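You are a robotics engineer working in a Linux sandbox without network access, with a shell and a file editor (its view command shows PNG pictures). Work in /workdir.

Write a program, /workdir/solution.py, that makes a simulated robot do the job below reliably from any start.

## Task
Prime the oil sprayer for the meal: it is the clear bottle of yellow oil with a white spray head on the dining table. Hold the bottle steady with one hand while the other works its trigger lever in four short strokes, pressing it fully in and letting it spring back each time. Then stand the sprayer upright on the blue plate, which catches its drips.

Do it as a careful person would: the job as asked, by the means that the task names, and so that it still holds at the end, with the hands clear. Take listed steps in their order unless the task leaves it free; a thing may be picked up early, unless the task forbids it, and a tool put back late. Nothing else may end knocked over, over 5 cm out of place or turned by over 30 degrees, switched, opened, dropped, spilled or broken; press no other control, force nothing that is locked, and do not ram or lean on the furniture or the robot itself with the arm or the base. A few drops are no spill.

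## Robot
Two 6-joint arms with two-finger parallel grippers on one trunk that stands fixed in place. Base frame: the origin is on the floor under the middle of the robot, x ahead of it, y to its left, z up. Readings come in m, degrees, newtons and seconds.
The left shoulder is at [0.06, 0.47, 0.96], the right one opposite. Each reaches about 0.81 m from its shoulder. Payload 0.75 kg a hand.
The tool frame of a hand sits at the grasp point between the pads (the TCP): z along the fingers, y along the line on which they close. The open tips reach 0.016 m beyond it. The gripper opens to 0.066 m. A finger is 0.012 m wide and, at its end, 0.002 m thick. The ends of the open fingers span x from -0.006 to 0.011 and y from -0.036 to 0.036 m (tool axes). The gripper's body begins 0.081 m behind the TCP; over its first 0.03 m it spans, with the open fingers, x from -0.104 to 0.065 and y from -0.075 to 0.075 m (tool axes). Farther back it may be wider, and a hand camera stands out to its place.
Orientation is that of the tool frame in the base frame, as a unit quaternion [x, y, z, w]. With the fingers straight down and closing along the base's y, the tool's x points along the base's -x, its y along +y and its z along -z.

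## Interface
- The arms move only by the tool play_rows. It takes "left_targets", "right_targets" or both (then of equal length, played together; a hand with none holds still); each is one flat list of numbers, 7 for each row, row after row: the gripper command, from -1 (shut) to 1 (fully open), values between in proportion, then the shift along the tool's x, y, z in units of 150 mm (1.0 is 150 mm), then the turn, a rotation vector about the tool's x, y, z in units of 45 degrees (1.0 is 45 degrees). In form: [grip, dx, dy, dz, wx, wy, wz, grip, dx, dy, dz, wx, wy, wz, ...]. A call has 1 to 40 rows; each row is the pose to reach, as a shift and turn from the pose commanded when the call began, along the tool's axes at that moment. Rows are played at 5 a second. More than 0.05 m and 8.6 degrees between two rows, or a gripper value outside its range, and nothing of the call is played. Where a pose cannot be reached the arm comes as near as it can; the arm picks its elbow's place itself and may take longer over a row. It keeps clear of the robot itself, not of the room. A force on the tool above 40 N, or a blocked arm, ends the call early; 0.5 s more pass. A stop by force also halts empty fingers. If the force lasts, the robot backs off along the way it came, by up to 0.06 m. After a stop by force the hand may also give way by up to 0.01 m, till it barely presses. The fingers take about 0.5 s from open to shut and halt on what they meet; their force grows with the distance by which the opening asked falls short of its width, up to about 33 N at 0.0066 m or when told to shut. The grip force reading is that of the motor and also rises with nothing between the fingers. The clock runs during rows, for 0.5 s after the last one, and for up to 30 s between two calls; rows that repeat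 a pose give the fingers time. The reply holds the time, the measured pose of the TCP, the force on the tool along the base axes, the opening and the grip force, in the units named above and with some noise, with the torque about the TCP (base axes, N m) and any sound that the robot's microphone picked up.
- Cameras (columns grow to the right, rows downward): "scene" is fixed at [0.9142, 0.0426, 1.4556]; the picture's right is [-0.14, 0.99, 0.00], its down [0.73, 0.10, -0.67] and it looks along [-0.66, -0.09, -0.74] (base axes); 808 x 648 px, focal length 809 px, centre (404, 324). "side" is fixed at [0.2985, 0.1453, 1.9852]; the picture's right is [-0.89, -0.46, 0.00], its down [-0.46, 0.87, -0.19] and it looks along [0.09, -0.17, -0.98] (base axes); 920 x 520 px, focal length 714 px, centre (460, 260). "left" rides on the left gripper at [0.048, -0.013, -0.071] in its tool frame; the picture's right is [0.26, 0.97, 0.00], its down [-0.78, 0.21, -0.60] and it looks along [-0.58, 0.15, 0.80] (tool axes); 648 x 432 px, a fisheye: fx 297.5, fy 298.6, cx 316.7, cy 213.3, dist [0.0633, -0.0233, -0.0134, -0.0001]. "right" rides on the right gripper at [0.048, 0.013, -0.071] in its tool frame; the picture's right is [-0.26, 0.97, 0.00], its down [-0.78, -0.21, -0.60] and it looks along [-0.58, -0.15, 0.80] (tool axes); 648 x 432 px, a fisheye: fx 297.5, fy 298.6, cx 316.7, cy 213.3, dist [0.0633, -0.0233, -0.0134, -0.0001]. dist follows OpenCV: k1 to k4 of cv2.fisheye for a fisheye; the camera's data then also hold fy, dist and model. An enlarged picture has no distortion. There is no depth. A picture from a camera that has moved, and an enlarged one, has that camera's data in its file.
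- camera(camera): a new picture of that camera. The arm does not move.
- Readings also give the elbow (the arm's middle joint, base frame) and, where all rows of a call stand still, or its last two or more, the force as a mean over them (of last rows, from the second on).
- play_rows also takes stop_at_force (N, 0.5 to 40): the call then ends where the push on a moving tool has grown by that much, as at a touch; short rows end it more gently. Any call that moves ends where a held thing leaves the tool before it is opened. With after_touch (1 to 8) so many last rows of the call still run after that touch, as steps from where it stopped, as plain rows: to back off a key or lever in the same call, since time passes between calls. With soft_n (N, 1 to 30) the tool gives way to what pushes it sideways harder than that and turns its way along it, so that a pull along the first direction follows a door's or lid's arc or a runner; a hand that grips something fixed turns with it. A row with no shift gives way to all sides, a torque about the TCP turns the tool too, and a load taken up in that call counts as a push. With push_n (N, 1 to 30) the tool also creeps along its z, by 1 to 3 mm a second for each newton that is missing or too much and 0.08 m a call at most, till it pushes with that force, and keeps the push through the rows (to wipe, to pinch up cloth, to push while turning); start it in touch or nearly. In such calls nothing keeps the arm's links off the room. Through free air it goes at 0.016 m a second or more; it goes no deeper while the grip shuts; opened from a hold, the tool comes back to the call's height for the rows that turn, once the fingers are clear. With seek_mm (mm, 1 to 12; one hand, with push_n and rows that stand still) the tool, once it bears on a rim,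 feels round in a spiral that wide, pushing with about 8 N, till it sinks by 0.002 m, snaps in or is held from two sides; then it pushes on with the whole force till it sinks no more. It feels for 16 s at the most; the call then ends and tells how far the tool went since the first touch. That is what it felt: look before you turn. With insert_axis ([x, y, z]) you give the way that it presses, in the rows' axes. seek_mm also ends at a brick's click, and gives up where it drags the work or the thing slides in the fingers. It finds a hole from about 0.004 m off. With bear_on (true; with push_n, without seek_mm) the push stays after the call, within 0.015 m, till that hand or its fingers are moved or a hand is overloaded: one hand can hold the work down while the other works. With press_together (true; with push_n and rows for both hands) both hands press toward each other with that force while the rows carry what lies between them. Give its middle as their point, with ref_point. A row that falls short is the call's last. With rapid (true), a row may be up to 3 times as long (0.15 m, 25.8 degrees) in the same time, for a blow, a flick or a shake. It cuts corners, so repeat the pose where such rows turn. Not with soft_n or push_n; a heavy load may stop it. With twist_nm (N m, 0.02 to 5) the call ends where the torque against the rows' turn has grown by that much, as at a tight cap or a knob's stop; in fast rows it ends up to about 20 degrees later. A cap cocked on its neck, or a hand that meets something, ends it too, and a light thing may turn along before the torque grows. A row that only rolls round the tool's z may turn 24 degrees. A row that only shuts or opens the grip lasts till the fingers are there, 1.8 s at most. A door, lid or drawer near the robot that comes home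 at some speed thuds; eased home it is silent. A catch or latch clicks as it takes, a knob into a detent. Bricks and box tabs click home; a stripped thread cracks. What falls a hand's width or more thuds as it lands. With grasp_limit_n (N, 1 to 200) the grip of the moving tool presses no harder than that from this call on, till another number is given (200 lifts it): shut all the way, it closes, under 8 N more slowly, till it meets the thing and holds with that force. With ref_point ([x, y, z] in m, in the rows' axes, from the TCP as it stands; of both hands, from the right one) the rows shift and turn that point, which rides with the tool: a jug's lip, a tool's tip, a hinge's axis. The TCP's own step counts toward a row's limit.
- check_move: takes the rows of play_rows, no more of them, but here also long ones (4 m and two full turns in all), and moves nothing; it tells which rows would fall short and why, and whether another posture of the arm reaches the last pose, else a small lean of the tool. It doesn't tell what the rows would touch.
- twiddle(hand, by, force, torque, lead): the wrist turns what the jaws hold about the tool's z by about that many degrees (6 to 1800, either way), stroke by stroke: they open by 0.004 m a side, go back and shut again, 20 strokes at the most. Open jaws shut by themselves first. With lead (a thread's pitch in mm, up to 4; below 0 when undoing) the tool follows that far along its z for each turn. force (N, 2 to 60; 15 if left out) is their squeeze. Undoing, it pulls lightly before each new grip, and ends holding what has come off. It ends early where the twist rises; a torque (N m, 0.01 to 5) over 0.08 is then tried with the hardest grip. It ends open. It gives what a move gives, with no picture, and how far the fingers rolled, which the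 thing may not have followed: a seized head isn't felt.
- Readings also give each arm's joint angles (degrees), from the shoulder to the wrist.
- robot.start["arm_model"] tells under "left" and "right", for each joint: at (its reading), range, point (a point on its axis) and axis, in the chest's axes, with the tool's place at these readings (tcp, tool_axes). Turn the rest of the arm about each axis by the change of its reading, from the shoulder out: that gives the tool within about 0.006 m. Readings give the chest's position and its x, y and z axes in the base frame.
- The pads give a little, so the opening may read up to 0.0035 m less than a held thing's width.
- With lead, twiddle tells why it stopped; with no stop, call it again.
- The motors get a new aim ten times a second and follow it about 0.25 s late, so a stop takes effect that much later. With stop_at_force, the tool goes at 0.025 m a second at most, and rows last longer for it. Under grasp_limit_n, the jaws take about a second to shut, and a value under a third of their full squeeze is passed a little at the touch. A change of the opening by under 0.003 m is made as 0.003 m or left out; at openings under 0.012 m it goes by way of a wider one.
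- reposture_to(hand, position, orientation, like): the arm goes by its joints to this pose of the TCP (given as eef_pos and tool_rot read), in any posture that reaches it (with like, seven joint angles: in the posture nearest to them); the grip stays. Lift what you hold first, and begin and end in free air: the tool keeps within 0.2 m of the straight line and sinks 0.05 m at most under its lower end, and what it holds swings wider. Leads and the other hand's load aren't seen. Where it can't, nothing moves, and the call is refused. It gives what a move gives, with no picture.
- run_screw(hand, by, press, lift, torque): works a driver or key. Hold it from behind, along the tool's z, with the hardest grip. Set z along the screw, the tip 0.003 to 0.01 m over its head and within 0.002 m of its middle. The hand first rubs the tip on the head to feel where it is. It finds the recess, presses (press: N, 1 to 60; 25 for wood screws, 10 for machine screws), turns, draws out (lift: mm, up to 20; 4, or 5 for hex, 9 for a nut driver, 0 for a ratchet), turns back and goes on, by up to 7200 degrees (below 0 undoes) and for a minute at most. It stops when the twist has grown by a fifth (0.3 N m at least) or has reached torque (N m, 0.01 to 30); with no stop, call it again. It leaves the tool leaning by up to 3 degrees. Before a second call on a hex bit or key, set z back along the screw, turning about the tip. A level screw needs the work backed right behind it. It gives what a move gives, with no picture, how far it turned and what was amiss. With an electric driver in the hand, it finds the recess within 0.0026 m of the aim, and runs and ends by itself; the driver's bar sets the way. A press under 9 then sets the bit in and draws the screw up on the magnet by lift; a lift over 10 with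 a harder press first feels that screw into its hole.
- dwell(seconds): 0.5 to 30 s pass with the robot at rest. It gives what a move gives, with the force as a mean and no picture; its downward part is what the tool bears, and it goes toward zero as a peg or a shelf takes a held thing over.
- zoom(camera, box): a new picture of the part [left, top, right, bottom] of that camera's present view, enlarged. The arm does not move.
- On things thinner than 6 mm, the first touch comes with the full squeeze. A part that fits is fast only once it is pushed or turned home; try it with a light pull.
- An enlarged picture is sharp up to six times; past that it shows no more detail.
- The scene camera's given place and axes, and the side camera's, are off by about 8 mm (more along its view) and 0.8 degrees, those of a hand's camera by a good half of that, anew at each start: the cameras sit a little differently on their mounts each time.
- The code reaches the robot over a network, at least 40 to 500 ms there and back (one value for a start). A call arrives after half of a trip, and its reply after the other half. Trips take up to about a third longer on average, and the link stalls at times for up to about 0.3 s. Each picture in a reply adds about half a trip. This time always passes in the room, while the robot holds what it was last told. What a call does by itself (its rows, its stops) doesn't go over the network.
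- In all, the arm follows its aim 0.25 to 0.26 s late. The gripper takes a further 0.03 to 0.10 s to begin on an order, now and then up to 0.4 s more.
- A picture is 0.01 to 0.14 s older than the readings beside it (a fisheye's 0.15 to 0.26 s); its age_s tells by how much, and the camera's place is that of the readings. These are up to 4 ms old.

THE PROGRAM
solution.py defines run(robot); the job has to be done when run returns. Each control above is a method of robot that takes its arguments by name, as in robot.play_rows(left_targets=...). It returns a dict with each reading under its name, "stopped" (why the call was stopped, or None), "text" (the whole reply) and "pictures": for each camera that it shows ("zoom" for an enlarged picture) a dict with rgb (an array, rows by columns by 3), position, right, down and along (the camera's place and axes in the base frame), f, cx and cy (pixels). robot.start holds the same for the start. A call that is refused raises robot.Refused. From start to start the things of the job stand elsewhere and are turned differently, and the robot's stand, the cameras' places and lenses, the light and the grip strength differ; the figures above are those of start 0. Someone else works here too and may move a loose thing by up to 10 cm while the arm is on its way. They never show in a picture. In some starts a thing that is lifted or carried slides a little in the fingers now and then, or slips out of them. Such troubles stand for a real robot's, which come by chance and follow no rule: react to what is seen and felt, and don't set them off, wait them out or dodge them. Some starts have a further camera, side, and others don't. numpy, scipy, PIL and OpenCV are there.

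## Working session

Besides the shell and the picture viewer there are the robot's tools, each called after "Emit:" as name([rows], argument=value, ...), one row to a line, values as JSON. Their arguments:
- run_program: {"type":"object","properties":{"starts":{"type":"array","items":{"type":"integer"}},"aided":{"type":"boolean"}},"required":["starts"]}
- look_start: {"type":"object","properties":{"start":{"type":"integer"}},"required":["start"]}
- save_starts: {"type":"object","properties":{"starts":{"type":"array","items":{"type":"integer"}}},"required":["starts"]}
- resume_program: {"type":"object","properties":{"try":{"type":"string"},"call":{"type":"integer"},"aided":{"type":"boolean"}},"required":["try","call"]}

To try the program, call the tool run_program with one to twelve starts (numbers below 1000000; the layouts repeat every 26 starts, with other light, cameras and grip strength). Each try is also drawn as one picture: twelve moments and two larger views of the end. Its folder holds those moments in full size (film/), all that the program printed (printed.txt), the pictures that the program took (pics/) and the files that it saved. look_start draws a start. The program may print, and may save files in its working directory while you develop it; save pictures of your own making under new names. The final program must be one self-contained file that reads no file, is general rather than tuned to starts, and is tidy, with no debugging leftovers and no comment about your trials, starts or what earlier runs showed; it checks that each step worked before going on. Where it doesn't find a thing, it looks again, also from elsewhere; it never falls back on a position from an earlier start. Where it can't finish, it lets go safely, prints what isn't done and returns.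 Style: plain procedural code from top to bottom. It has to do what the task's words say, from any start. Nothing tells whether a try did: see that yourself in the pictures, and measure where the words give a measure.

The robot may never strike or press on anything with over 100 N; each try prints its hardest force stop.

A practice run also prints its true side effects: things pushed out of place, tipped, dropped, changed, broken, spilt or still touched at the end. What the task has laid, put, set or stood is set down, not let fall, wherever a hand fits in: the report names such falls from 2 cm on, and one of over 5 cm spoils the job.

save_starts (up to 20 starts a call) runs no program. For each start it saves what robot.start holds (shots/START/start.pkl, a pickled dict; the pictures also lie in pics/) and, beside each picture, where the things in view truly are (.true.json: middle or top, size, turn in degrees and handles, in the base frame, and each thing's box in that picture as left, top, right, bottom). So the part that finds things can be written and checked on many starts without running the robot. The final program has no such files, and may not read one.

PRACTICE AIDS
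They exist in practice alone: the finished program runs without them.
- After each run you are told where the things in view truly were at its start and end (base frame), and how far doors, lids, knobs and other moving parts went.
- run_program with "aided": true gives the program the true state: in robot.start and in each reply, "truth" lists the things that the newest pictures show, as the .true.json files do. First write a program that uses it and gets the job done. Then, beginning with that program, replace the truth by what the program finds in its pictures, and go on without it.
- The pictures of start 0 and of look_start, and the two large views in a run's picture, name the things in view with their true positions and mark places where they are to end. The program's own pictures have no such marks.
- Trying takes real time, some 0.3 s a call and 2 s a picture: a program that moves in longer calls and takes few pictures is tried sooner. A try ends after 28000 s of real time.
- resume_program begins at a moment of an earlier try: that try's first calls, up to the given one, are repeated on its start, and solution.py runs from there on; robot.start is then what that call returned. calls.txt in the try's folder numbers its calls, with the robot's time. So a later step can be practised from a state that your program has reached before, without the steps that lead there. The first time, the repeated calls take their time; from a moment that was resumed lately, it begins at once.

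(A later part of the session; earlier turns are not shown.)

```bash
cd /workdir && cat src/40_job.py
```

```text
# ---------------------------------------------------------------- surveying the table

def look(job, camera):
    view = make_view(call(job, "camera", camera=camera)["pictures"][camera], job.gains[camera])
    if camera not in SIDE:
        return view
    return mounted(view, job.mounts[camera], *pose_of(job, camera), job.readings[camera + "_opening"])


def park(job, hand, lookout):
    joints = lookout * MIRROR[hand]
    if np.linalg.norm(pose_error(job, hand, forward(hand, joints))) > 0.05:
        travel(job, hand, joints)


def slide_to_level(view, foot, level):
    """Where a bottle's foot is, given its height: one picture tells little of its distance."""
    ray = foot - view["eye"]
    return foot + ray * (level - foot[2]) / ray[2]


def survey(job):
    """Find the sprayer, its nozzle, the plate and the obstacles, looking from more places if need be.

    A hand's camera is centimetres off from afar, so all views are shifted to agree on the sprayer's place,
    with the scene camera if it sees it. Returns None if the sprayer or the plate is not in sight.
    """
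    sightings = []
    for lookout in LOOKOUTS:
        for hand in ("right", "left"):
            park(job, hand, lookout)
        for camera in ("scene", "right", "left"):
            view = look(job, camera)
            fit = search_sprayer(view, TABLE, 2 + 5 * (camera in SIDE))
            if fit:
                sightings.append(SimpleNamespace(view=view, fit=fit, fixed=camera == "scene",
                                                 foot=slide_to_level(view, fit["foot"], TABLE)))
        if not sightings:
            continue
        clearest = max(sightings, key=lambda seen: merit(seen.fit))
        agreeing = [seen for seen in sightings if np.linalg.norm(seen.foot - clearest.foot) < 0.11]
        agreeing.sort(key=lambda seen: (seen.fixed, merit(seen.fit)), reverse=True)
        views = [dict(seen.view, eye=seen.view["eye"] + agreeing[0].foot - seen.foot) for seen in agreeing]
        plate = next((middle for middle in map(search_plate, views) if middle is not None), None)
        scores = sum(nozzle_scores(seen.view, seen.fit) for seen in agreeing)
        if job.scene:
            scores += nozzle_guess(job.scene.nozzle, 15)
        nozzle = NOZZLE_ANGLES[scores.argmax()]
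        lead = scores.max() - scores[np.abs(wrap(NOZZLE_ANGLES - nozzle)) > 30].max()
        sure = agreeing[0].fixed and (lead > 2 or job.strokes == STROKES)
        if plate is not None and (sure or lookout is LOOKOUTS[-1]):
            foot = agreeing[0].foot
            if np.linalg.norm(foot - plate) < 0.07:
                foot = slide_to_level(views[0], foot, TABLE + PLATE_FLOOR)
            return SimpleNamespace(foot=foot, nozzle=nozzle, plate=plate, fixed=agreeing[0].fixed,
                                   home=job.scene.home if job.scene else foot, room=search_room(views, foot, plate),
                                   obstacles=np.concatenate([search_obstacles(view, foot, plate) for view in views]))
    return None


# ---------------------------------------------------------------- holding the bottle

def direction_of(job, hand):
    return azimuth(pose_of(job, hand)[1][:, 2])


def held_sprayer(job):
    """The pose of the held bottle by the holding arm's readings."""
    tcp, tool = pose_of(job, job.holder)
    return {"foot": tcp + tool @ job.held["foot"], "axes": tool @ job.held["axes"], "pressed": 0.0}


def held_foot(job):
    """Where the held bottle's foot is in the survey's frame."""
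    return held_sprayer(job)["foot"] - job.shift


def held_skew(job):
    """The angle from the holding hand's direction to the nozzle."""
    return wrap(azimuth(held_sprayer(job)["axes"][:, 0]) - direction_of(job, job.holder))


def round_glass(job):
    """Whether the holding fingers are as far apart as the glass is wide."""
    return abs(job.readings[job.holder + "_opening"] - HELD_OPENING) < 0.005


def remember_hold(job, sprayer):
    tcp, tool = pose_of(job, job.holder)
    job.held = {"foot": (sprayer["foot"] - tcp) @ tool, "axes": tool.T @ sprayer["axes"]}


def measure_hold(job):
    """See how the bottle sits in the hand; returns the view."""
    view, expected = look(job, job.holder), held_sprayer(job)
    sprayer = fit_sprayer(view, expected, (0.01, 0.01, 0.03), 14)
    if merit(sprayer) < FAIR_MERIT or not round_glass(job):
        slid = dict(expected, foot=expected["foot"] - 0.025 * expected["axes"][:, 2])
        fits = [fit_sprayer(view, slid, (0.02, 0.02, 0.025), 25, lower) for lower in ("oil", "neck")]
        tcp = pose_of(job, job.holder)[0]
        fits = [fit for fit in fits if np.linalg.norm(np.cross(fit["foot"] - tcp, fit["axes"][:, 2])) < 0.015]
        sprayer = max([sprayer, *fits], key=lambda fit: merit(fit) + 0.15 * (fit is sprayer))
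    if merit(sprayer) < WEAK_MERIT or job.readings[job.holder + "_opening"] < HEAD_RADIUS:
        raise Trouble("the bottle is not seen between the fingers")
    remember_hold(job, sprayer)
    return view


def grip_is_firm(job):
    """Whether the bottle still sits where the fingers closed on it."""
    axis = job.held["axes"][:, 2]
    return (round_glass(job) and np.linalg.norm(job.held["foot"] + GRASP_HEIGHT * axis) < 0.012
            and axis @ aim(0, GRASP_PITCH)[2] > np.cos(np.radians(12)))


def has_moved(job):
    """Whether the scene camera now sees the sprayer somewhere else than it did in the survey."""
    view = look(job, "scene")
    fit = job.scene.fixed and search_sprayer(view, TABLE, 2)
    return bool(fit) and np.linalg.norm(slide_to_level(view, fit["foot"], job.scene.foot[2]) - job.scene.foot) > 0.025


def grasp(job, hand, direction):
    """Close a hand round the glass, steering by its own camera. The open fingers clear it by 3 mm."""
    sprayer = upright(job.scene.foot, job.scene.nozzle)
    descend(job, hand, backed_off(hold_pose(sprayer["foot"], direction), 0.02))
    if has_moved(job):
        raise Trouble("the sprayer has been moved")
    standoff, scores = LOOK_DISTANCE, nozzle_guess(job.scene.nozzle, 10)
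    for _ in range(10):
        view = look(job, hand)
        sprayer = fit_sprayer(view, sprayer, 0.008 + 2.6 * standoff ** 2, 4 + 20 * standoff)
        if merit(sprayer) < (GOOD_MERIT if standoff else WEAK_MERIT):
            raise Trouble("the sprayer is not where it was")
        scores += nozzle_scores(view, sprayer)
        if standoff == LOOK_DISTANCE:
            sprayer["foot"][2] = max(sprayer["foot"][2], TABLE - 0.01)
        lean = spin(np.cross(UP, sprayer["axes"][:, 2]))
        place, attitude = hold_pose(np.zeros(3), direction, standoff)
        offset = pose_error(job, hand, (sprayer["foot"] + lean @ place, attitude))[0] @ attitude
        if standoff > 0.05 or (np.abs(offset) < [0.005, 0.0015 if standoff else 0.004, 0.005]).all():
            if not standoff:
                break
            standoff = next(nearer for nearer in (0.08, 0.033, 0.0) if nearer < standoff)
        place, attitude = hold_pose(np.zeros(3), direction, standoff)
        goal = sprayer["foot"] + lean @ place, lean @ attitude
        drive(job, hand, goal, 0.04 + standoff / 2)
        move(job, hand, goal, 0.04, 0.004)
    else:
        raise Trouble("the fingers do not get round the bottle")
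    set_grip(job, hand, -1)
    job.holder = hand
    job.shift = sprayer["foot"] - job.scene.foot
    job.plumb = sprayer["axes"][:, 2], direction
    remember_hold(job, pointed(sprayer, NOZZLE_ANGLES[scores.argmax()]))
    measure_hold(job)
    if not grip_is_firm(job):
        raise Trouble("the bottle sits badly between the fingers")


def carry_pose(job, foot, direction):
    """The tool pose that has the held bottle upright, with its foot at a place of the survey's frame.

    What stood upright at the grasp leans a little by the arm's readings; part of that error turns with the hand.
    """
    attitude, (plumb, grasped) = aim(direction, GRASP_PITCH), job.plumb
    plumb = unit(plumb + turn("z", direction - grasped) @ plumb)
    attitude = spin(np.cross(attitude @ job.held["axes"][:, 2], plumb)) @ attitude
    return foot + job.shift - attitude @ job.held["foot"], attitude


def can_stand(job, shift=0):
    """Whether there is level ground under the held bottle, or so far beside it, and not the rim of the plate."""
    return not 0.035 < np.linalg.norm(on_table(held_foot(job) + shift) - job.scene.plate) < PLATE_RADIUS + 0.04


def draw_in(job):
    """Slide a bottle that stands too far out to be lifted a little way toward the shoulder."""
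    hand = job.holder
    for _ in range(4):
        inward = -0.015 * heading(joints_of(job, hand)[0])
        if not (overburdened(job, hand) and can_stand(job, inward) and grip_is_firm(job)):
            return
        tcp, tool = pose_of(job, hand)
        drive(job, hand, (tcp + inward + 0.002 * UP, tool), 0.03)
        measure_hold(job)


def carry(job, foot, direction):
    """Lift the bottle and take it over a spot in short legs, checking the hold after each."""
    hand = job.holder
    start, facing = on_table(held_foot(job)), direction_of(job, hand)
    legs = int(np.ceil(max(np.linalg.norm(foot - start) / LEG, abs(direction - facing) / 30, 1)))
    aloft = held_foot(job)[2] > TABLE + HOVER / 2
    for part in np.linspace(0, 1, legs + 1)[int(aloft):]:
        waypoint = start + part * (foot - start)
        crossing = part < 1 and 0.035 < np.linalg.norm(waypoint - job.scene.plate) < PLATE_RADIUS + 0.07
        waypoint[2] = TABLE + HOVER + 0.007 * crossing
        for _ in range(3):
            move(job, hand, carry_pose(job, waypoint, facing + part * (direction - facing)), 0.06, 0.005)
            measure_hold(job)
            if not grip_is_firm(job) and can_stand(job):
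                raise Trouble("the bottle has slid in the fingers")
            if held_foot(job)[2] > TABLE + HOVER - 0.01:
                break
        else:
            raise Trouble("the bottle does not stay up")


def sight_held(job):
    """For each view, its line of sight and how far the held bottle is seen from its supposed place beside the plate.

    The scene camera also tells of the plate's place when the holding hand hides the bottle.
    """
    hand, foot = OTHER[job.holder], held_foot(job)
    sights = {}
    for camera, lookout in [("scene", LOOKOUTS[0])] + [(hand, lookout) for lookout in LOOKOUTS]:
        park(job, hand, lookout)
        view = look(job, camera)
        plate, fit = search_plate(view), search_sprayer(view, foot[2], 5 + 5 * (camera in SIDE))
        found = fit and np.linalg.norm(fit["foot"] - foot) < 0.12
        if plate is not None and (found or (camera == "scene" and job.scene.fixed)):
            seen = slide_to_level(view, fit["foot"], foot[2]) if found else foot
            sights[camera] = unit(seen - view["eye"]), (seen - plate) - (foot - job.scene.plate)
        if hand in sights:
            break
    return sights.values()


def check_place(job):
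    """Correct the supposed places of the held bottle and the plate by a look; returns by how much.

    A view counts only across its line of sight, and the arm's readings count as much as a view.
    What all views put down as too far off for an error of these readings is a move of the plate.
    """
    sights = sight_held(job)
    least = min((miss for _, miss in sights), key=np.linalg.norm, default=np.zeros(3))
    if np.linalg.norm(least) > 0.04:
        job.scene.plate = job.scene.plate - least
        return np.linalg.norm(least)
    weight, pull = np.eye(3), np.zeros(3)
    for ray, miss in sights:
        across = np.eye(3) - np.outer(ray, ray)
        weight, pull = weight + across, pull + across @ miss
    drift = np.linalg.solve(weight, pull) * [1, 1, 0]
    job.shift = job.shift - drift
    return np.linalg.norm(drift)


def bring(job, choose, tolerance):
    """Carry the bottle to the place that choose names, until a look shows it there and the plate where it was."""
    for _ in range(4):
        cost, foot, direction = choose()
        if not np.isfinite(cost):
            raise Trouble("the holding hand does not reach the place where the bottle has to go")
        carry(job, foot, direction)
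        if check_place(job) < tolerance:
            return


def bring_over_plate(job):
    bring(job, lambda: choose_placing(job.scene, job.holder, direction_of(job, job.holder)), 0.015)


def straighten(job):
    """Turn the hand so that a bottle that has tipped between the pads hangs upright again."""
    hand = job.holder
    for _ in range(3):
        measure_hold(job)
        foot = held_foot(job)
        goal = carry_pose(job, np.append(foot[:2], max(foot[2], TABLE + 0.02)), direction_of(job, hand))
        if np.linalg.norm(pose_error(job, hand, goal)[1]) < np.radians(4):
            return
        move(job, hand, goal, 0.04, 0.005)


def set_down(job):
    """Lower the bottle in short steps until something bears it."""
    hand = job.holder
    goal, tool = pose_of(job, hand)
    for _ in range(18):
        before, goal = pose_of(job, hand)[0][2], goal - 0.01 * UP
        drive(job, hand, (goal, tool), 0.02)
        height = pose_of(job, hand)[0][2]
        if (before - height < 0.003 and height - goal[2] > 0.017) or job.readings[hand + "_opening"] < HEAD_RADIUS:
            return
    raise Trouble("the bottle finds nothing to stand on")


def release(job):
    """Take the pressure off the bottle, open the hand and centre it, as the bottle may settle against a finger."""
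    hand, sprayer = job.holder, held_sprayer(job)
    job.holder, job.scene.nozzle = None, azimuth(sprayer["axes"][:, 0])
    settle(job, hand)
    set_grip(job, hand, 1)
    for _ in range(3):
        sprayer = fit_sprayer(look(job, hand), sprayer, 0.01, 8)
        (tcp, tool), axis = pose_of(job, hand), sprayer["axes"][:, 2]
        aside = np.cross(axis, np.cross(sprayer["foot"] - tcp, axis)) @ tool[:, 1]
        if merit(sprayer) < FAIR_MERIT or abs(aside) < 0.0015:
            return
        drive(job, hand, (tcp + np.clip(aside, -0.005, 0.005) * tool[:, 1], tool), 0.02)


def withdraw(job, hand):
    """Draw an empty hand back along its fingers, raise it clear of the table and open it.

    A hand that has worked the trigger first steps aside from it.
    """
    tcp, tool = pose_of(job, hand)
    if job.holder:
        tcp = tcp + 0.015 * held_sprayer(job)["axes"][:, 0]
        drive(job, hand, (tcp, tool), 0.05)
    back = tcp - 0.09 * heading(direction_of(job, hand)), tool
    move(job, hand, back, 0.05, 0.015)
    travel(job, hand, raised(hand, back))
    job.low[hand] = False
    if job.grip[hand] < 1:
        set_grip(job, hand, 1)


def let_go(job):
    """Stand the bottle on level ground, if it is held, and take both hands away from the table."""
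    holder = job.holder
    for hand in SIDE:
        if job.low[hand] and hand != holder:
            withdraw(job, hand)
    if not holder:
        return
    if not can_stand(job):
        with suppress(Trouble):
            bring_over_plate(job)
    if job.readings[holder + "_opening"] > HEAD_RADIUS:
        with suppress(Trouble):
            straighten(job)
        set_down(job)
    release(job)
    withdraw(job, holder)


# ---------------------------------------------------------------- working the trigger

def trigger_angle(job):
    """How far the trigger is pressed, in degrees, as the holding hand's camera sees it."""
    view = measure_hold(job)
    sprayer = fit_trigger(view, held_sprayer(job))
    if sprayer["quality"].get("trigger", 0) < 0.3:
        raise Trouble("the holding hand does not see the trigger")
    remember_hold(job, sprayer)
    return sprayer["pressed"]


def sight_trigger(job, hand, skew):
    """Bring the free hand to where its camera shows the held sprayer well; returns the sprayer as seen from there.

    If the trigger turns out to be too far for that arm, the holding hand brings it nearer.
    """
    sprayer = upright(held_foot(job), azimuth(held_sprayer(job)["axes"][:, 0]))
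    descend(job, hand, backed_off(viewing_pose(hand, sprayer, skew, 0), -0.01))
    for near in range(6):
        view = look(job, hand)
        fits = [fit_sprayer(view, sprayer, 0.03 if near else 0.06, 9, lower) for lower in ("oil", "neck")]
        seen = max((refine_sprayer(view, fit, list(CUES), (0.004, 3, 1, 0.01), [4, 3, 2, 2]) for fit in fits), key=merit)
        if merit(seen) < SURE_MERIT:
            break
        surprise = trigger_tip(seen) - trigger_tip(sprayer)
        sprayer["foot"] += surprise
        excess = stretch_of(hand, press_pose(sprayer, skew)) - LONGEST_STRETCH
        if excess > 0.003:
            nearer = -(excess + 0.005) * heading(inverse(hand, *press_pose(sprayer, skew))[0])
            carry(job, on_table(held_foot(job)) + nearer, direction_of(job, job.holder))
            sprayer["foot"] += nearer
        elif near and np.linalg.norm(surprise) < 0.012:
            return seen
        move(job, hand, viewing_pose(hand, sprayer, skew), 0.08, 0.004)
    raise Trouble("the free hand does not find the trigger")


def approach_trigger(job, hand, skew):
    """Close the free hand and line it up with the trigger; returns the pose to press from.

    The bottle hangs upright, so a lean that it seems to have is an error in the hand's readings,
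    and the way to the trigger is turned back by as much.
    """
    sprayer = sight_trigger(job, hand, skew)
    way = trigger_tip(sprayer) - pose_of(job, hand)[0]
    sprayer["foot"] += spin(np.cross(sprayer["axes"][:, 2], UP)) @ way - way
    set_grip(job, hand, -1)
    move(job, hand, press_pose(sprayer, skew, 0.055), 0.08, 0.004)
    return press_pose(sprayer, skew)


def stroke(job, hand, side):
    """Press the trigger ever harder until it is seen at its stop or goes no farther, and let it spring back.

    The pressing hand swings about its wrist while both arms brace against the force. Shoulders and elbows leave
    part of it to their friction, which keeps the force that the robot reckons from its motors under its limit.
    """
    holder, (tcp, tool) = job.holder, pose_of(job, hand)
    outward, axis = side * pose_of(job, holder)[1][:, 1], held_sprayer(job)["axes"][:, 2]
    joints = {name: joints_of(job, name) for name in SIDE}
    brace = {hand: push_lead(hand, joints[hand], -outward),
             holder: push_lead(holder, joints[holder], outward, trigger_tip(job.held))}
    now = rest = {name: joints[name] + job.lead[name] for name in SIDE}
    angles = {}
    try:
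        while True:
            swung = spin(side * (READY_GAP - 0.002 + 0.0006 * job.push) / HAND * axis) @ tool
            leads = {name: job.push * brace[name] for name in SIDE}
            aims = {name: rest[name] + leads[name] - np.clip(leads[name], -UNBRACED, UNBRACED) for name in SIDE}
            aims[hand] += inverse(hand, tcp + HAND * (swung - tool)[:, 2], swung) - joints[hand]
            stopped = play(job, {name: np.linspace(now[name], aims[name], 5) for name in SIDE})
            now = {name: joints_of(job, name) + job.lead[name] for name in SIDE} if stopped else aims
            angles[job.push] = trigger_angle(job)
            angle = max(angles.values())
            enough = next(push for push in angles if angles[push] > angle - 0.6)
            alike = [push for push in angles if push >= enough and angles[push] > angle - 1.5]
            if len(alike) > 1 and angle > TRIGGER_IN - 1.5 * (len(alike) > 2):
                job.fully_in, job.push = min(angle - 0.6, job.fully_in), enough
            last_try = stopped or job.push >= HARDEST_PUSH or not grip_is_firm(job)
            if angle > job.fully_in or (last_try and angle > TRIGGER_IN - bool(stopped)):
                job.strokes += 1
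                return
            if stopped:
                return
            if last_try or (angle < TRIGGER_OUT / 2 and job.push > 12):
                raise Trouble("the trigger does not go fully in")
            job.push = min(job.push + np.clip(0.03 * job.push * (20 - angle), 2, 4.5), HARDEST_PUSH)
    finally:
        play(job, {name: np.linspace(now[name], rest[name], 5) for name in SIDE})


def prime(job):
    """Work the trigger until the sprayer has had all its strokes."""
    hand, skew = OTHER[job.holder], held_skew(job)
    place, attitude = approach_trigger(job, hand, skew)
    place -= trigger_tip(held_sprayer(job))
    job.fully_in, job.push = TRIGGER_STOP, LIGHTEST_PUSH
    for _ in range(STROKES + 3):
        if trigger_angle(job) > TRIGGER_OUT:
            raise Trouble("the trigger has not sprung back")
        if job.strokes == STROKES:
            withdraw(job, hand)
            return
        if not grip_is_firm(job):
            raise Trouble("the bottle has slid in the fingers")
        move(job, hand, (place + trigger_tip(held_sprayer(job)), attitude), 0.08, 0.003)
        settle(job, hand)
        stroke(job, hand, np.sign(skew))
    raise Trouble("the strokes keep being stopped")


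# ---------------------------------------------------------------- the job

def begin(robot):
    job = SimpleNamespace(robot=robot, readings=robot.start, scene=None, holder=None,
                          strokes=0, tried=[], fruitless=0,
                          grip=dict.fromkeys(SIDE, 1), low=dict.fromkeys(SIDE, False),
                          lead=dict.fromkeys(SIDE, np.zeros(6)), trim=dict.fromkeys(SIDE, np.zeros(6)))
    pictures = robot.start["pictures"]
    job.gains = {camera: colour_gains(pictures[camera]["rgb"]) for camera in ("scene", *SIDE)}
    job.mounts = {hand: calibrate_mount(make_view(pictures[hand], job.gains[hand]), *pose_of(job, hand),
                                        robot.start[hand + "_opening"]) for hand in SIDE}
    return job


def handle_sprayer(job):
    """Take the sprayer and finish the job with it, or else bring it where it stands handier for the next grasp."""
    plan = plan_grasp(job.scene, job.strokes == STROKES, job.tried)
    job.tried.append((plan.hand, plan.grasp, job.scene.foot))
    job.fruitless += 1
    grasp(job, plan.hand, plan.grasp)
    job.fruitless = 0
    draw_in(job)
    if not plan.final:
        bring(job, lambda: (0, plan.foot, plan.direction), 0.02)
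        return
    if job.strokes < STROKES:
        skew = held_skew(job)
        if abs(abs(skew) - 90) > GREATEST_SKEW:
            raise Trouble("the trigger does not point to the side of the holding hand")
        bring(job, lambda: choose_station(job.scene, plan.hand, skew), 0.025)
        prime(job)
    bring_over_plate(job)


def run(robot):
    job = begin(robot)
    for attempt in range(ATTEMPTS + 1):
        placed = False
        try:
            let_go(job)
            scene = survey(job) or survey(job)
            placed = scene is not None and np.linalg.norm(scene.foot - scene.plate) < 0.035
            if placed and job.strokes == STROKES:
                print("The sprayer is primed and stands on the blue plate.")
                return
            if not scene or attempt >= ATTEMPTS - 1 or job.fruitless == FRUITLESS_GRASPS:
                break
            job.scene = scene
            handle_sprayer(job)
        except (Trouble, robot.Refused) as trouble:
            print(f"Starting again: {trouble}")
    if job.strokes < STROKES:
        print(f"Not done: {STROKES - job.strokes} of the {STROKES} strokes are missing.")
    if not placed:
        print("Not done: the sprayer is not seen standing on the blue plate.")
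```

```bash
cd /workdir && cat runs/042_start43/printed.txt | head -20; grep -n "" runs/042_start43/log.txt | cut -c1-220 | head -150
```

```text
Starting again: a move of the right hand was stopped: stopped in row 6 (right hand): the held thing left the tool; the commanded pose is now the measured one
Starting again: the free hand does not find the trigger
Starting again: the bottle has slid in the fingers
The sprayer is primed and stands on the blue plate.
1:>survey #0
2:  travel r [ 0.297 -0.283  1.187] F[ 8  9 13] o0.0659 err [-3.8 -1.6  5.5] q[40.1, -18.6, 0.0, 86.5, -2.8, 93.6, 10.3] t2.1
3:  travel l [0.298 0.283 1.188] F[ 7 -8 12] o0.0659 err [-3.5  2.2  6.2] q[40.1, -18.7, 0.0, 86.6, -2.9, 93.4, 10.1] t3.7
4:  search_sprayer [0] foot [ 0.5425 -0.1542  0.7733] lean [2.3 1.6] nz -0.0 q [0.85, 0.67, 1.67]
5:  search_sprayer [1] foot [ 0.5107 -0.1278  0.7313] lean [-6.1 -8.1] nz -0.4 q [0.84, 0.75, 1.67]
6:  search_sprayer [2] None
7:  search_plate [0.527 0.065 0.75 ] 0.99 true [0.525, 0.064, 0.761]
8:<survey foot [ 0.523 -0.167  0.75 ] nz -80 plate [0.527 0.065 0.75 ] obst 9 [true (0.525,-0.164,0.750) nz -79 tilt 0 trig -0.0]
9:plan_grasp namespace(hand='right', grasp=(10), foot=array([0.51423868, 0.04974079, 0.75      ]), direction=(90.0), final=True, cost=(10.887915305730827))
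10:>grasp #5 right 10
11:  travel r [ 0.404 -0.16   1.14 ] F[3 0 6] o0.0659 err [-1.   0.8  2.5] q[58.1, -8.7, 0.0, 120.5, 71.2, -42.5, -35.6] t13.4
12:  travel r [ 0.386 -0.19   0.885] F[2 3 7] o0.0659 err [0.8 1.5 3.3] q[58.0, 14.1, 0.0, 132.9, 71.4, -42.7, -35.6] t14.6
13:  fit [3] foot [ 0.5381 -0.1573  0.7668] lean [0.9 0.7] nz -0.0 q [0.85, 0.66, 1.67]
14:  fit [3] foot [ 0.5409 -0.1553  0.7709] lean [1.8 1.2] nz -0.0 q [0.86, 0.66, 1.67]
15:  fit [3] foot [ 0.5276 -0.1645  0.7525] lean [-1.9 -0.9] nz -0.0 q [0.53, 0.45, 1.59]
16:  search_sprayer [3] foot [ 0.5381 -0.1573  0.7668] lean [0.9 0.7] nz -0.0 q [0.85, 0.66, 1.67]
17:  has_moved False
18:  fit [4] foot [ 0.5324 -0.1854  0.739 ] lean [-0.2 -2.9] nz -79.9 q [0.73, 0.71, 1.61]
19:  drive r [ 0.453 -0.206  0.849] F[ 2  0 -4] o0.0659 err [ 0.1 -1.2 -1.7] [-0.4  0.1  0.1] t20.9 [true (0.525,-0.164,0.750) nz -79 tilt 0 trig -0.0]
20:  fit [5] foot [ 0.5322 -0.1902  0.7451] lean [ 1.8 -2.5] nz -80.0 q [0.69, 0.54, 1.36]
21:  drive r [ 0.504 -0.202  0.855] F[ 1  0 -1] o0.0659 err [ 1.2 -1.6 -2.6] [-0.5  0.1 -0.2] t24.3 [true (0.525,-0.164,0.750) nz -79 tilt 0 trig -0.0]
22:  fit [6] foot [ 0.5317 -0.184   0.7462] lean [ 1.9 -3.1] nz -80.0 q [0.67, 0.52, 1.45]
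23:  drive r [ 0.503 -0.195  0.857] F[-1 -2 -3] o0.0659 err [-0.3  0.4 -2. ] [-0.3  0.1  0.1] t26.9 [true (0.525,-0.164,0.750) nz -79 tilt 0 trig -0.0]
24:  fit [7] foot [ 0.5323 -0.1834  0.7459] lean [ 1.8 -3.1] nz -80.0 q [0.6, 0.51, 1.5]
25:  drive r [ 0.535 -0.19   0.856] F[-2 -1 -1] o0.0659 err [-0.9 -0.3 -2.2] [ 0.1  0.3 -0. ] t30.1 [true (0.525,-0.164,0.750) nz -79 tilt 0 trig -0.0]
26:  fit [8] foot [ 0.5315 -0.1798  0.7466] lean [ 2.1 -3.6] nz -80.0 q [0.68, 0.52, 1.27]
27:  set_grip r [ 0.535 -0.189  0.856] F[-3 -1  0] o0.0575 [true (0.525,-0.166,0.750) nz -79 tilt 0 trig -0.0]
28:  fit [9] foot [ 0.5317 -0.182   0.7466] lean [ 2.1 -3.8] nz -88.0 q [0.7, 0.51, 1.22]
29:  hold grip point in tool [-2.7 -0.6  0.3] axis [-55.4  -0.7 -14.8] nozzle -97.7 z0.750 [true (0.525,-0.166,0.750) nz -79 tilt 0 trig -0.0]
30:<grasp grip point in tool [-2.7 -0.6  0.3] axis [-55.4  -0.7 -14.8] nozzle -97.7 shift [ 0.008 -0.012 -0.003] [true (0.525,-0.166,0.750) nz -79 tilt 0 trig -0.0]
31:>draw_in #19
32:>carry #19 [0.514 0.05  0.75 ] 90.0
33:  STOPPED play_rows stopped in row 6 (right hand): the held thing left the tool; the commanded pose is now the measured one | t: 35.7
34:left_eef_pos: [0.2967, 0.2858, 1.1875]
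35:left_tool_rot: [0.248, 0.954, -0.046, 0.16]
36:left_force: [-0.4, 1.3, -1.4]
37:left_wrist_torque: [-0.16, -0.04, -0.05]
38:left_opening: 0.0659
39:left_gripper_force: 0.0
40:left_joint angles: [39.9, -19.3, 0.0, 87.1, -3.1, 93.2, 10.0]
41:left_elbow: [0.027, 0.498, 1.26
42:  drive r [ 0.536 -0.189  0.899] F[2 0 1] o0.0428 err [ 1.3 -0.7  5.6] [ 0.3 -0.6 -0.3] t35.7 [true (0.525,-0.167,0.750) nz -78 tilt 0 trig -0.0]
43:PRINT Starting again: a move of the right hand was stopped: stopped in row 6 (right hand): the held thing left the tool; the commanded pose is now the measured one
44:>straighten #20
45:  fit [10] foot [ 0.5339 -0.181   0.747 ] lean [ 1.1 -3.5] nz -87.3 q [0.7, 0.45, 1.26]
46:  fit [10] foot [ 0.5287 -0.1828  0.7483] lean [ 2.6 -3.1] nz -87.3 q [0.69, 0.47, 1.24]
47:  fit [10] foot [ 0.5258 -0.1782  0.7473] lean [ 3.  -4.1] nz -87.3 q [0.76, 0.42, 0.85]
48:  hold grip point in tool [39.  -1.1 11.2] axis [-55.3  -0.3 -15.1] nozzle -97.8 z0.750 [true (0.525,-0.167,0.750) nz -78 tilt 0 trig -0.0]
49:>set_down #21
50:  drive r [ 0.539 -0.188  0.9  ] F[-1  1  4] o0.0428 err [ 3.1  1.4 10.1] [ 0.2 -1.3  0. ] t39.6 [true (0.528,-0.166,0.750) nz -78 tilt 1 trig -0.0]
51:  drive r [ 0.54  -0.188  0.9  ] F[-3 -4 11] o0.0428 err [ 4.2  1.  20.1] [ 0.7 -2.5  0. ] t42.4 [true (0.529,-0.166,0.750) nz -78 tilt 2 trig -0.0]
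52:>release #23
53:  travel r [ 0.54  -0.188  0.9  ] F[-6 -4 -2] o0.0428 err [ 0.1 -0.   0.3] q[39.9, 30.3, 0.0, 114.0, 39.1, -46.7, -18.5] t43.3
54:  set_grip r [ 0.54  -0.188  0.9  ] F[-4 -2  1] o0.0657 [true (0.524,-0.168,0.750) nz -72 tilt 0 trig -0.0]
55:  fit [11] foot [ 0.533  -0.1823  0.7468] lean [ 0.9 -3.5] nz -87.1 q [0.61, 0.51, 1.17]
56:  drive r [ 0.541 -0.19   0.899] F[ 0  1 -2] o0.0657 err [ 0.1  1.1 -1.1] [0.  0.2 0.2] t47.4 [true (0.524,-0.169,0.750) nz -71 tilt 0 trig -0.0]
57:  fit [12] foot [ 0.5329 -0.182   0.7475] lean [ 0.9 -3.8] nz -87.1 q [0.66, 0.46, 1.2]
58:>withdraw #28 right
59:  drive r [ 0.454 -0.207  0.902] F[-1  0 -3] o0.0659 err [1.1 1.  3.6] [ 0.4 -0.5  0.1] t51.3 [true (0.524,-0.169,0.750) nz -70 tilt 0 trig -0.0]
60:  travel r [ 0.451 -0.21   1.17 ] F[ 2 -1 -9] o0.0659 err [-0.8 -0.2  3.2] q[47.7, -4.2, 0.0, 123.3, 43.1, -56.3, -14.1] t52.7
61:>survey #30
62:  travel r [ 0.299 -0.283  1.188] F[ 2  2 -5] o0.0659 err [-2.3 -1.8  6.8] q[39.8, -18.9, 0.0, 86.8, -2.7, 92.7, 9.7] t56.4
63:  search_sprayer [13] foot [ 0.5382 -0.1612  0.7695] lean [1.4 1. ] nz -0.0 q [0.82, 0.68, 1.66]
64:  search_sprayer [14] foot [ 0.5076 -0.1352  0.7325] lean [-5.8 -7.9] nz -0.4 q [0.82, 0.68, 1.7]
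65:  search_sprayer [15] None
66:  search_plate [0.527 0.065 0.75 ] 0.99 true [0.525, 0.064, 0.761]
67:<survey foot [ 0.522 -0.172  0.75 ] nz -72 plate [0.527 0.065 0.75 ] obst 15 [true (0.524,-0.169,0.750) nz -70 tilt 0 trig -0.0]
68:plan_grasp namespace(hand='right', grasp=(25), foot=array([0.51423868, 0.04974079, 0.75      ]), direction=(90.0), final=True, cost=(11.58739995177973))
69:>grasp #34 right 25
70:  travel r [ 0.373 -0.166  1.171] F[1 0 7] o0.0659 err [-1.5 -0.7  1.7] q[41.4, -18.6, 0.0, 108.2, 12.5, 29.4, -2.2] t64.8
71:  travel r [ 0.398 -0.167  1.179] F[2 0 7] o0.0659 err [-1.7  0.1  0.9] q[42.2, -18.4, 0.0, 118.8, 18.0, -1.9, -6.4] t66.4
72:  travel r [ 0.413 -0.213  1.185] F[ 2 -1  8] o0.0659 err [-0.9  1.3  1.7] q[42.8, -18.0, 0.0, 129.4, 27.7, -33.5, -14.1] t67.8
73:  travel r [ 0.413 -0.213  1.185] F[ 2 -1  8] o0.0659 err [-0.9  1.3  1.7] q[42.8, -18.0, 0.0, 129.4, 27.7, -33.5, -14.1] t67.8
74:  travel r [ 0.413 -0.213  1.185] F[ 2 -1  8] o0.0659 err [-0.9  1.3  1.7] q[42.8, -18.0, 0.0, 129.4, 27.7, -33.5, -14.1] t67.8
75:  travel r [ 0.397 -0.23   0.886] F[3 2 5] o0.0659 err [2.  2.  4.3] q[42.9, 8.3, 0.0, 143.3, 28.4, -34.2, -14.8] t69.1
76:  fit [16] foot [ 0.538  -0.1614  0.7691] lean [1.4 1. ] nz -0.0 q [0.82, 0.67, 1.64]
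77:  fit [16] foot [ 0.5393 -0.1605  0.7711] lean [1.8 1.2] nz -0.0 q [0.82, 0.67, 1.62]
78:  fit [16] foot [ 0.5259 -0.1699  0.7522] lean [-2.3 -1.2] nz -0.0 q [0.5, 0.46, 1.56]
79:  search_sprayer [16] foot [ 0.538  -0.1614  0.7691] lean [1.4 1. ] nz -0.0 q [0.82, 0.67, 1.64]
80:  has_moved False
81:  fit [17] foot [ 0.5343 -0.191   0.7486] lean [ 2.  -2.6] nz -72.0 q [0.74, 0.63, 1.61]
82:  drive r [ 0.466 -0.231  0.859] F[ 2  1 -4] o0.0659 err [ 0.6 -1.1 -2.8] [-0.4  0.4  0.1] t75.4 [true (0.524,-0.169,0.750) nz -70 tilt 0 trig -0.0]
83:  fit [18] foot [ 0.5374 -0.1935  0.7494] lean [ 1.3 -2.2] nz -72.0 q [0.76, 0.58, 1.46]
84:  drive r [ 0.51  -0.212  0.86 ] F[-2  0  1] o0.0659 err [-0.5 -0.4 -1.9] [-0.1 -0.  -0.2] t78.7 [true (0.524,-0.169,0.750) nz -70 tilt 0 trig -0.0]
85:  fit [19] foot [ 0.5364 -0.1881  0.7502] lean [ 1.4 -3.1] nz -72.0 q [0.67, 0.47, 1.45]
86:  drive r [ 0.508 -0.207  0.861] F[1 2 0] o0.0659 err [-1.2  1.2 -1.3] [-0.2  0.   0.4] t81.3 [true (0.524,-0.169,0.750) nz -70 tilt 0 trig -0.0]
87:  fit [20] foot [ 0.535  -0.1886  0.7495] lean [ 1.5 -2.9] nz -72.0 q [0.63, 0.47, 1.41]
88:  drive r [ 0.537 -0.195  0.858] F[ 2  3 -3] o0.0659 err [-1.2 -0.6 -3.7] [-0.1  0.4  0.1] t84.5 [true (0.524,-0.169,0.750) nz -70 tilt 0 trig -0.0]
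89:  fit [21] foot [ 0.5327 -0.1856  0.7491] lean [ 2.3 -3.3] nz -72.1 q [0.64, 0.58, 1.25]
90:  set_grip r [ 0.536 -0.195  0.858] F[3 1 0] o0.0584 [true (0.525,-0.172,0.750) nz -71 tilt 0 trig -0.0]
91:  fit [22] foot [ 0.5329 -0.1895  0.7485] lean [ 2.2 -2.7] nz -80.0 q [0.58, 0.53, 1.13]
92:  hold grip point in tool [-2.9 -0.1 -0.2] axis [-55.4   0.  -14.5] nozzle -104.4 z0.749 [true (0.525,-0.172,0.750) nz -71 tilt 0 trig -0.0]
93:<grasp grip point in tool [-2.9 -0.1 -0.2] axis [-55.4   0.  -14.5] nozzle -104.4 shift [ 0.011 -0.013 -0.001] [true (0.525,-0.172,0.750) nz -71 tilt 0 trig -0.0]
94:>draw_in #50
95:>carry #50 [0.514 0.05  0.75 ] 90.0
96:  drive r [ 0.537 -0.197  0.891] F[ 2  2 -8] o0.0584 err [ 0.2 -1.6 -4.7] [-0.4  0.5 -0.3] t90.4 [true (0.526,-0.175,0.783) nz -70 tilt 0 trig -0.0]
97:  fit [23] foot [ 0.5322 -0.1919  0.7824] lean [ 2.8 -2.9] nz -79.5 q [0.62, 0.47, 1.14]
98:  hold grip point in tool [-2.8 -0.1 -0.2] axis [-55.4   0.  -14.5] nozzle -104.4 z0.783 [true (0.526,-0.175,0.783) nz -70 tilt 0 trig -0.0]
99:  drive r [ 0.536 -0.151  0.898] F[ 2  1 -4] o0.0584 err [ 0.6 -0.9  2.3] [ 0.3 -0.2  0.2] t94.6 [true (0.522,-0.132,0.782) nz -57 tilt 1 trig -0.0]
100:  fit [24] foot [ 0.534  -0.1417  0.7854] lean [ 1.7 -4.5] nz -66.1 q [0.62, 0.77, 1.29]
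101:  hold grip point in tool [ 1.  -0.2  1.3] axis [-55.1  -0.4 -15.8] nozzle -104.2 z0.786 [true (0.522,-0.132,0.782) nz -57 tilt 1 trig -0.0]
102:  drive r [ 0.535 -0.105  0.908] F[ 2  0 -5] o0.0584 err [0.2 0.1 0.7] [-0.2 -0.2  0.1] t98.8 [true (0.518,-0.088,0.789) nz -45 tilt 1 trig -0.0]
103:  fit [25] foot [ 0.5314 -0.0992  0.795 ] lean [ 2.3 -2.3] nz -53.3 q [0.58, 0.64, 1.35]
104:  hold grip point in tool [ 0.5 -0.4  1.7] axis [-55.   -0.1 -15.9] nozzle -104.3 z0.796 [true (0.518,-0.088,0.789) nz -45 tilt 1 trig -0.0]
105:  drive r [ 0.532 -0.059  0.906] F[-1 -2 -6] o0.0584 err [-1.4  0.6 -1. ] [-0.1  0.4  0.2] t103.0 [true (0.515,-0.045,0.779) nz -32 tilt 1 trig -0.0]
106:  fit [26] foot [ 0.5265 -0.0519  0.7874] lean [ 2.9 -2.6] nz -40.4 q [0.74, 0.68, 1.43]
107:  hold grip point in tool [ 5.9 -0.1  3.7] axis [-54.8   0.2 -16.6] nozzle -104.4 z0.788 [true (0.515,-0.045,0.779) nz -32 tilt 1 trig -0.0]
108:  drive r [ 0.534 -0.015  0.913] F[ 3  2 -4] o0.0584 err [ 1.1 -0.8  0.2] [-0.  -0.7 -0.2] t107.0 [true (0.517,-0.004,0.782) nz -20 tilt 1 trig -0.0]
109:  fit [27] foot [ 0.5286 -0.0088  0.7943] lean [ 2.5 -2. ] nz -27.9 q [0.74, 0.76, 1.42]
110:  hold grip point in tool [5.9 0.2 3.8] axis [-54.8   0.1 -16.9] nozzle -104.3 z0.795 [true (0.517,-0.004,0.782) nz -20 tilt 1 trig -0.0]
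111:  drive r [0.53  0.03  0.904] F[ 2  1 -4] o0.0584 err [-1.2 -1.5 -2. ] [-0.2  0.2 -0. ] t111.1 [true (0.516,0.040,0.770) nz -8 tilt 3 trig -0.0]
112:  burden 2.225 eased 0.0 shoulder 57.9 -> 58.2
113:  fit [28] foot [0.5233 0.0343 0.7851] lean [ 3.3 -1. ] nz -15.0 q [0.65, 0.65, 1.18]
114:  hold grip point in tool [6.  0.1 3.6] axis [-54.8   0.1 -16.8] nozzle -104.4 z0.786 [true (0.516,0.040,0.770) nz -8 tilt 2 trig -0.0]
115:>check_place #62
116:  search_plate [0.528 0.064 0.75 ] 0.99 true [0.525, 0.064, 0.761]
117:  search_sprayer [29] foot [0.5284 0.0363 0.7892] lean [2.7 3.5] nz -0.0 q [0.4, 0.81, 1.42]
118:  search_plate [0.515 0.062 0.75 ] 0.99 true [0.525, 0.064, 0.761]
119:  search_sprayer [30] foot [0.5162 0.017  0.7613] lean [-9.4 11.6] nz 1.0 q [0.56, 0.58, 1.47]
120:  sight_held [(array([-0.65, -0.17, -0.74]), array([ 12., -12.])), (array([ 0.45, -0.47, -0.76]), array([  2., -12.]))]
121:<check_place 0.009 believed [-11. -26.] [true (0.516,0.040,0.770) nz -8 tilt 2 trig -0.0] plate [0.525, 0.064, 0.761]
122:>prime #64
123:  >approach_trigger #64 left -105.987
124:    travel l [0.524 0.129 1.166] F[-12   3  -4] o0.0659 err [1.  0.2 2. ] q[21.0, 14.9, 0.0, 79.1, -104.4, -51.4, 69.3] t117.2
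125:    travel l [0.488 0.142 0.944] F[5 0 6] o0.0659 err [ 0.7 -0.3  1.5] q[21.1, 25.2, 0.0, 97.5, -104.6, -51.5, 69.7] t118.3
126:    fit [31] foot [0.517  0.0262 0.765 ] lean [-1.9  5.9] nz -14.9 q [0.58, 0.84, 1.52]
127:    fit [31] foot [0.5109 0.0537 0.766 ] lean [ 0.1 -3.4] nz -14.9 q [0.9, 0.66, 1.07]
128:    drive l [0.499 0.125 0.932] F[ 3 -1  0] o0.0659 err [-0.4  0.5 -1.6] [0.1 0.1 0.3] t122.7 [true (0.516,0.040,0.770) nz -8 tilt 2 trig -0.0]
129:    fit [32] foot [0.5238 0.031  0.7699] lean [-2.8  3.1] nz -14.9 q [0.35, 0.69, 1.17]
130:    fit [32] foot [0.5204 0.0385 0.7713] lean [-1.9  0.7] nz -15.0 q [0.93, 0.45, 0.94]
131:PRINT Starting again: the free hand does not find the trigger
132:>withdraw #69 left
133:  drive l [0.514 0.12  0.93 ] F[ 1  0 -2] o0.0659 err [ 0.1 -0.5 -0.7] [-0.2  0.3 -0.4] t125.6 [true (0.516,0.039,0.770) nz -8 tilt 2 trig -0.0]
134:  drive l [0.504 0.211 0.929] F[ 5  0 -4] o0.0659 err [ 2.5  1.1 -2.3] [0.2 0.1 0.1] t129.0 [true (0.516,0.039,0.770) nz -8 tilt 2 trig -0.0]
135:  travel l [0.51  0.209 1.13 ] F[-1  0 -8] o0.0659 err [0.8 0.1 0.1] q[8.8, 15.7, 0.0, 93.9, -84.3, -72.2, 50.0] t130.2
136:>straighten #72
137:  fit [33] foot [0.5234 0.0334 0.7848] lean [ 3.3 -1. ] nz -15.0 q [0.72, 0.65, 1.18]
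138:  hold grip point in tool [6.  0.2 3.6] axis [-54.8   0.1 -16.8] nozzle -104.4 z0.786 [true (0.516,0.039,0.770) nz -8 tilt 2 trig -0.0]
139:>set_down #73
140:  drive r [0.531 0.031 0.895] F[ 7  4 -4] o0.0584 err [0.9 1.1 1.3] [ 0.2 -0.   0.1] t133.0 [true (0.517,0.040,0.761) nz -8 tilt 2 trig -0.0]
141:  drive r [0.532 0.03  0.888] F[-10  -6  -2] o0.0584 err [1.1 0.2 4.6] [ 0.4 -0.1 -0.1] t135.3 [true (0.516,0.040,0.755) nz -8 tilt 2 trig -0.0]
142:  drive r [0.533 0.032 0.888] F[8 4 2] o0.0584 err [ 2.8  2.2 14.2] [ 1.2 -0.5 -0.1] t137.7 [true (0.518,0.042,0.755) nz -8 tilt 1 trig -0.0]
143:  drive r [0.533 0.032 0.887] F[-18 -13   9] o0.0584 err [ 2.7  2.3 24. ] [ 1.6 -0.9 -0.2] t140.7 [true (0.518,0.042,0.755) nz -8 tilt 1 trig -0.0]
144:>release #77
145:  travel r [0.533 0.032 0.888] F[-5 -4  1] o0.0584 err [-0.   0.   0.2] q[33.0, 60.6, 0.0, 52.5, -91.9, -54.9, 74.4] t141.5
146:  set_grip r [0.533 0.032 0.888] F[-5 -3  2] o0.0659 [true (0.519,0.040,0.755) nz -8 tilt 0 trig -0.0]
147:  fit [34] foot [0.5277 0.0385 0.7686] lean [ 2.6 -3.1] nz -15.1 q [0.59, 0.69, 1.16]
148:>withdraw #80 right
149:  drive r [ 0.535 -0.059  0.881] F[ 1  0 -3] o0.0659 err [ 0.6 -1.2 -6.6] [-0.4  0.4 -0.2] t147.1 [true (0.518,0.040,0.755) nz -8 tilt 0 trig -0.0]
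150:  travel r [ 0.548 -0.052  1.088] F[-3 -2 -7] o0.0659 err [ 1.6  0.1 -3.7] q[24.6, 37.8, 0.0, 62.9, -90.2, -62.1, 62.6] t148.2
```

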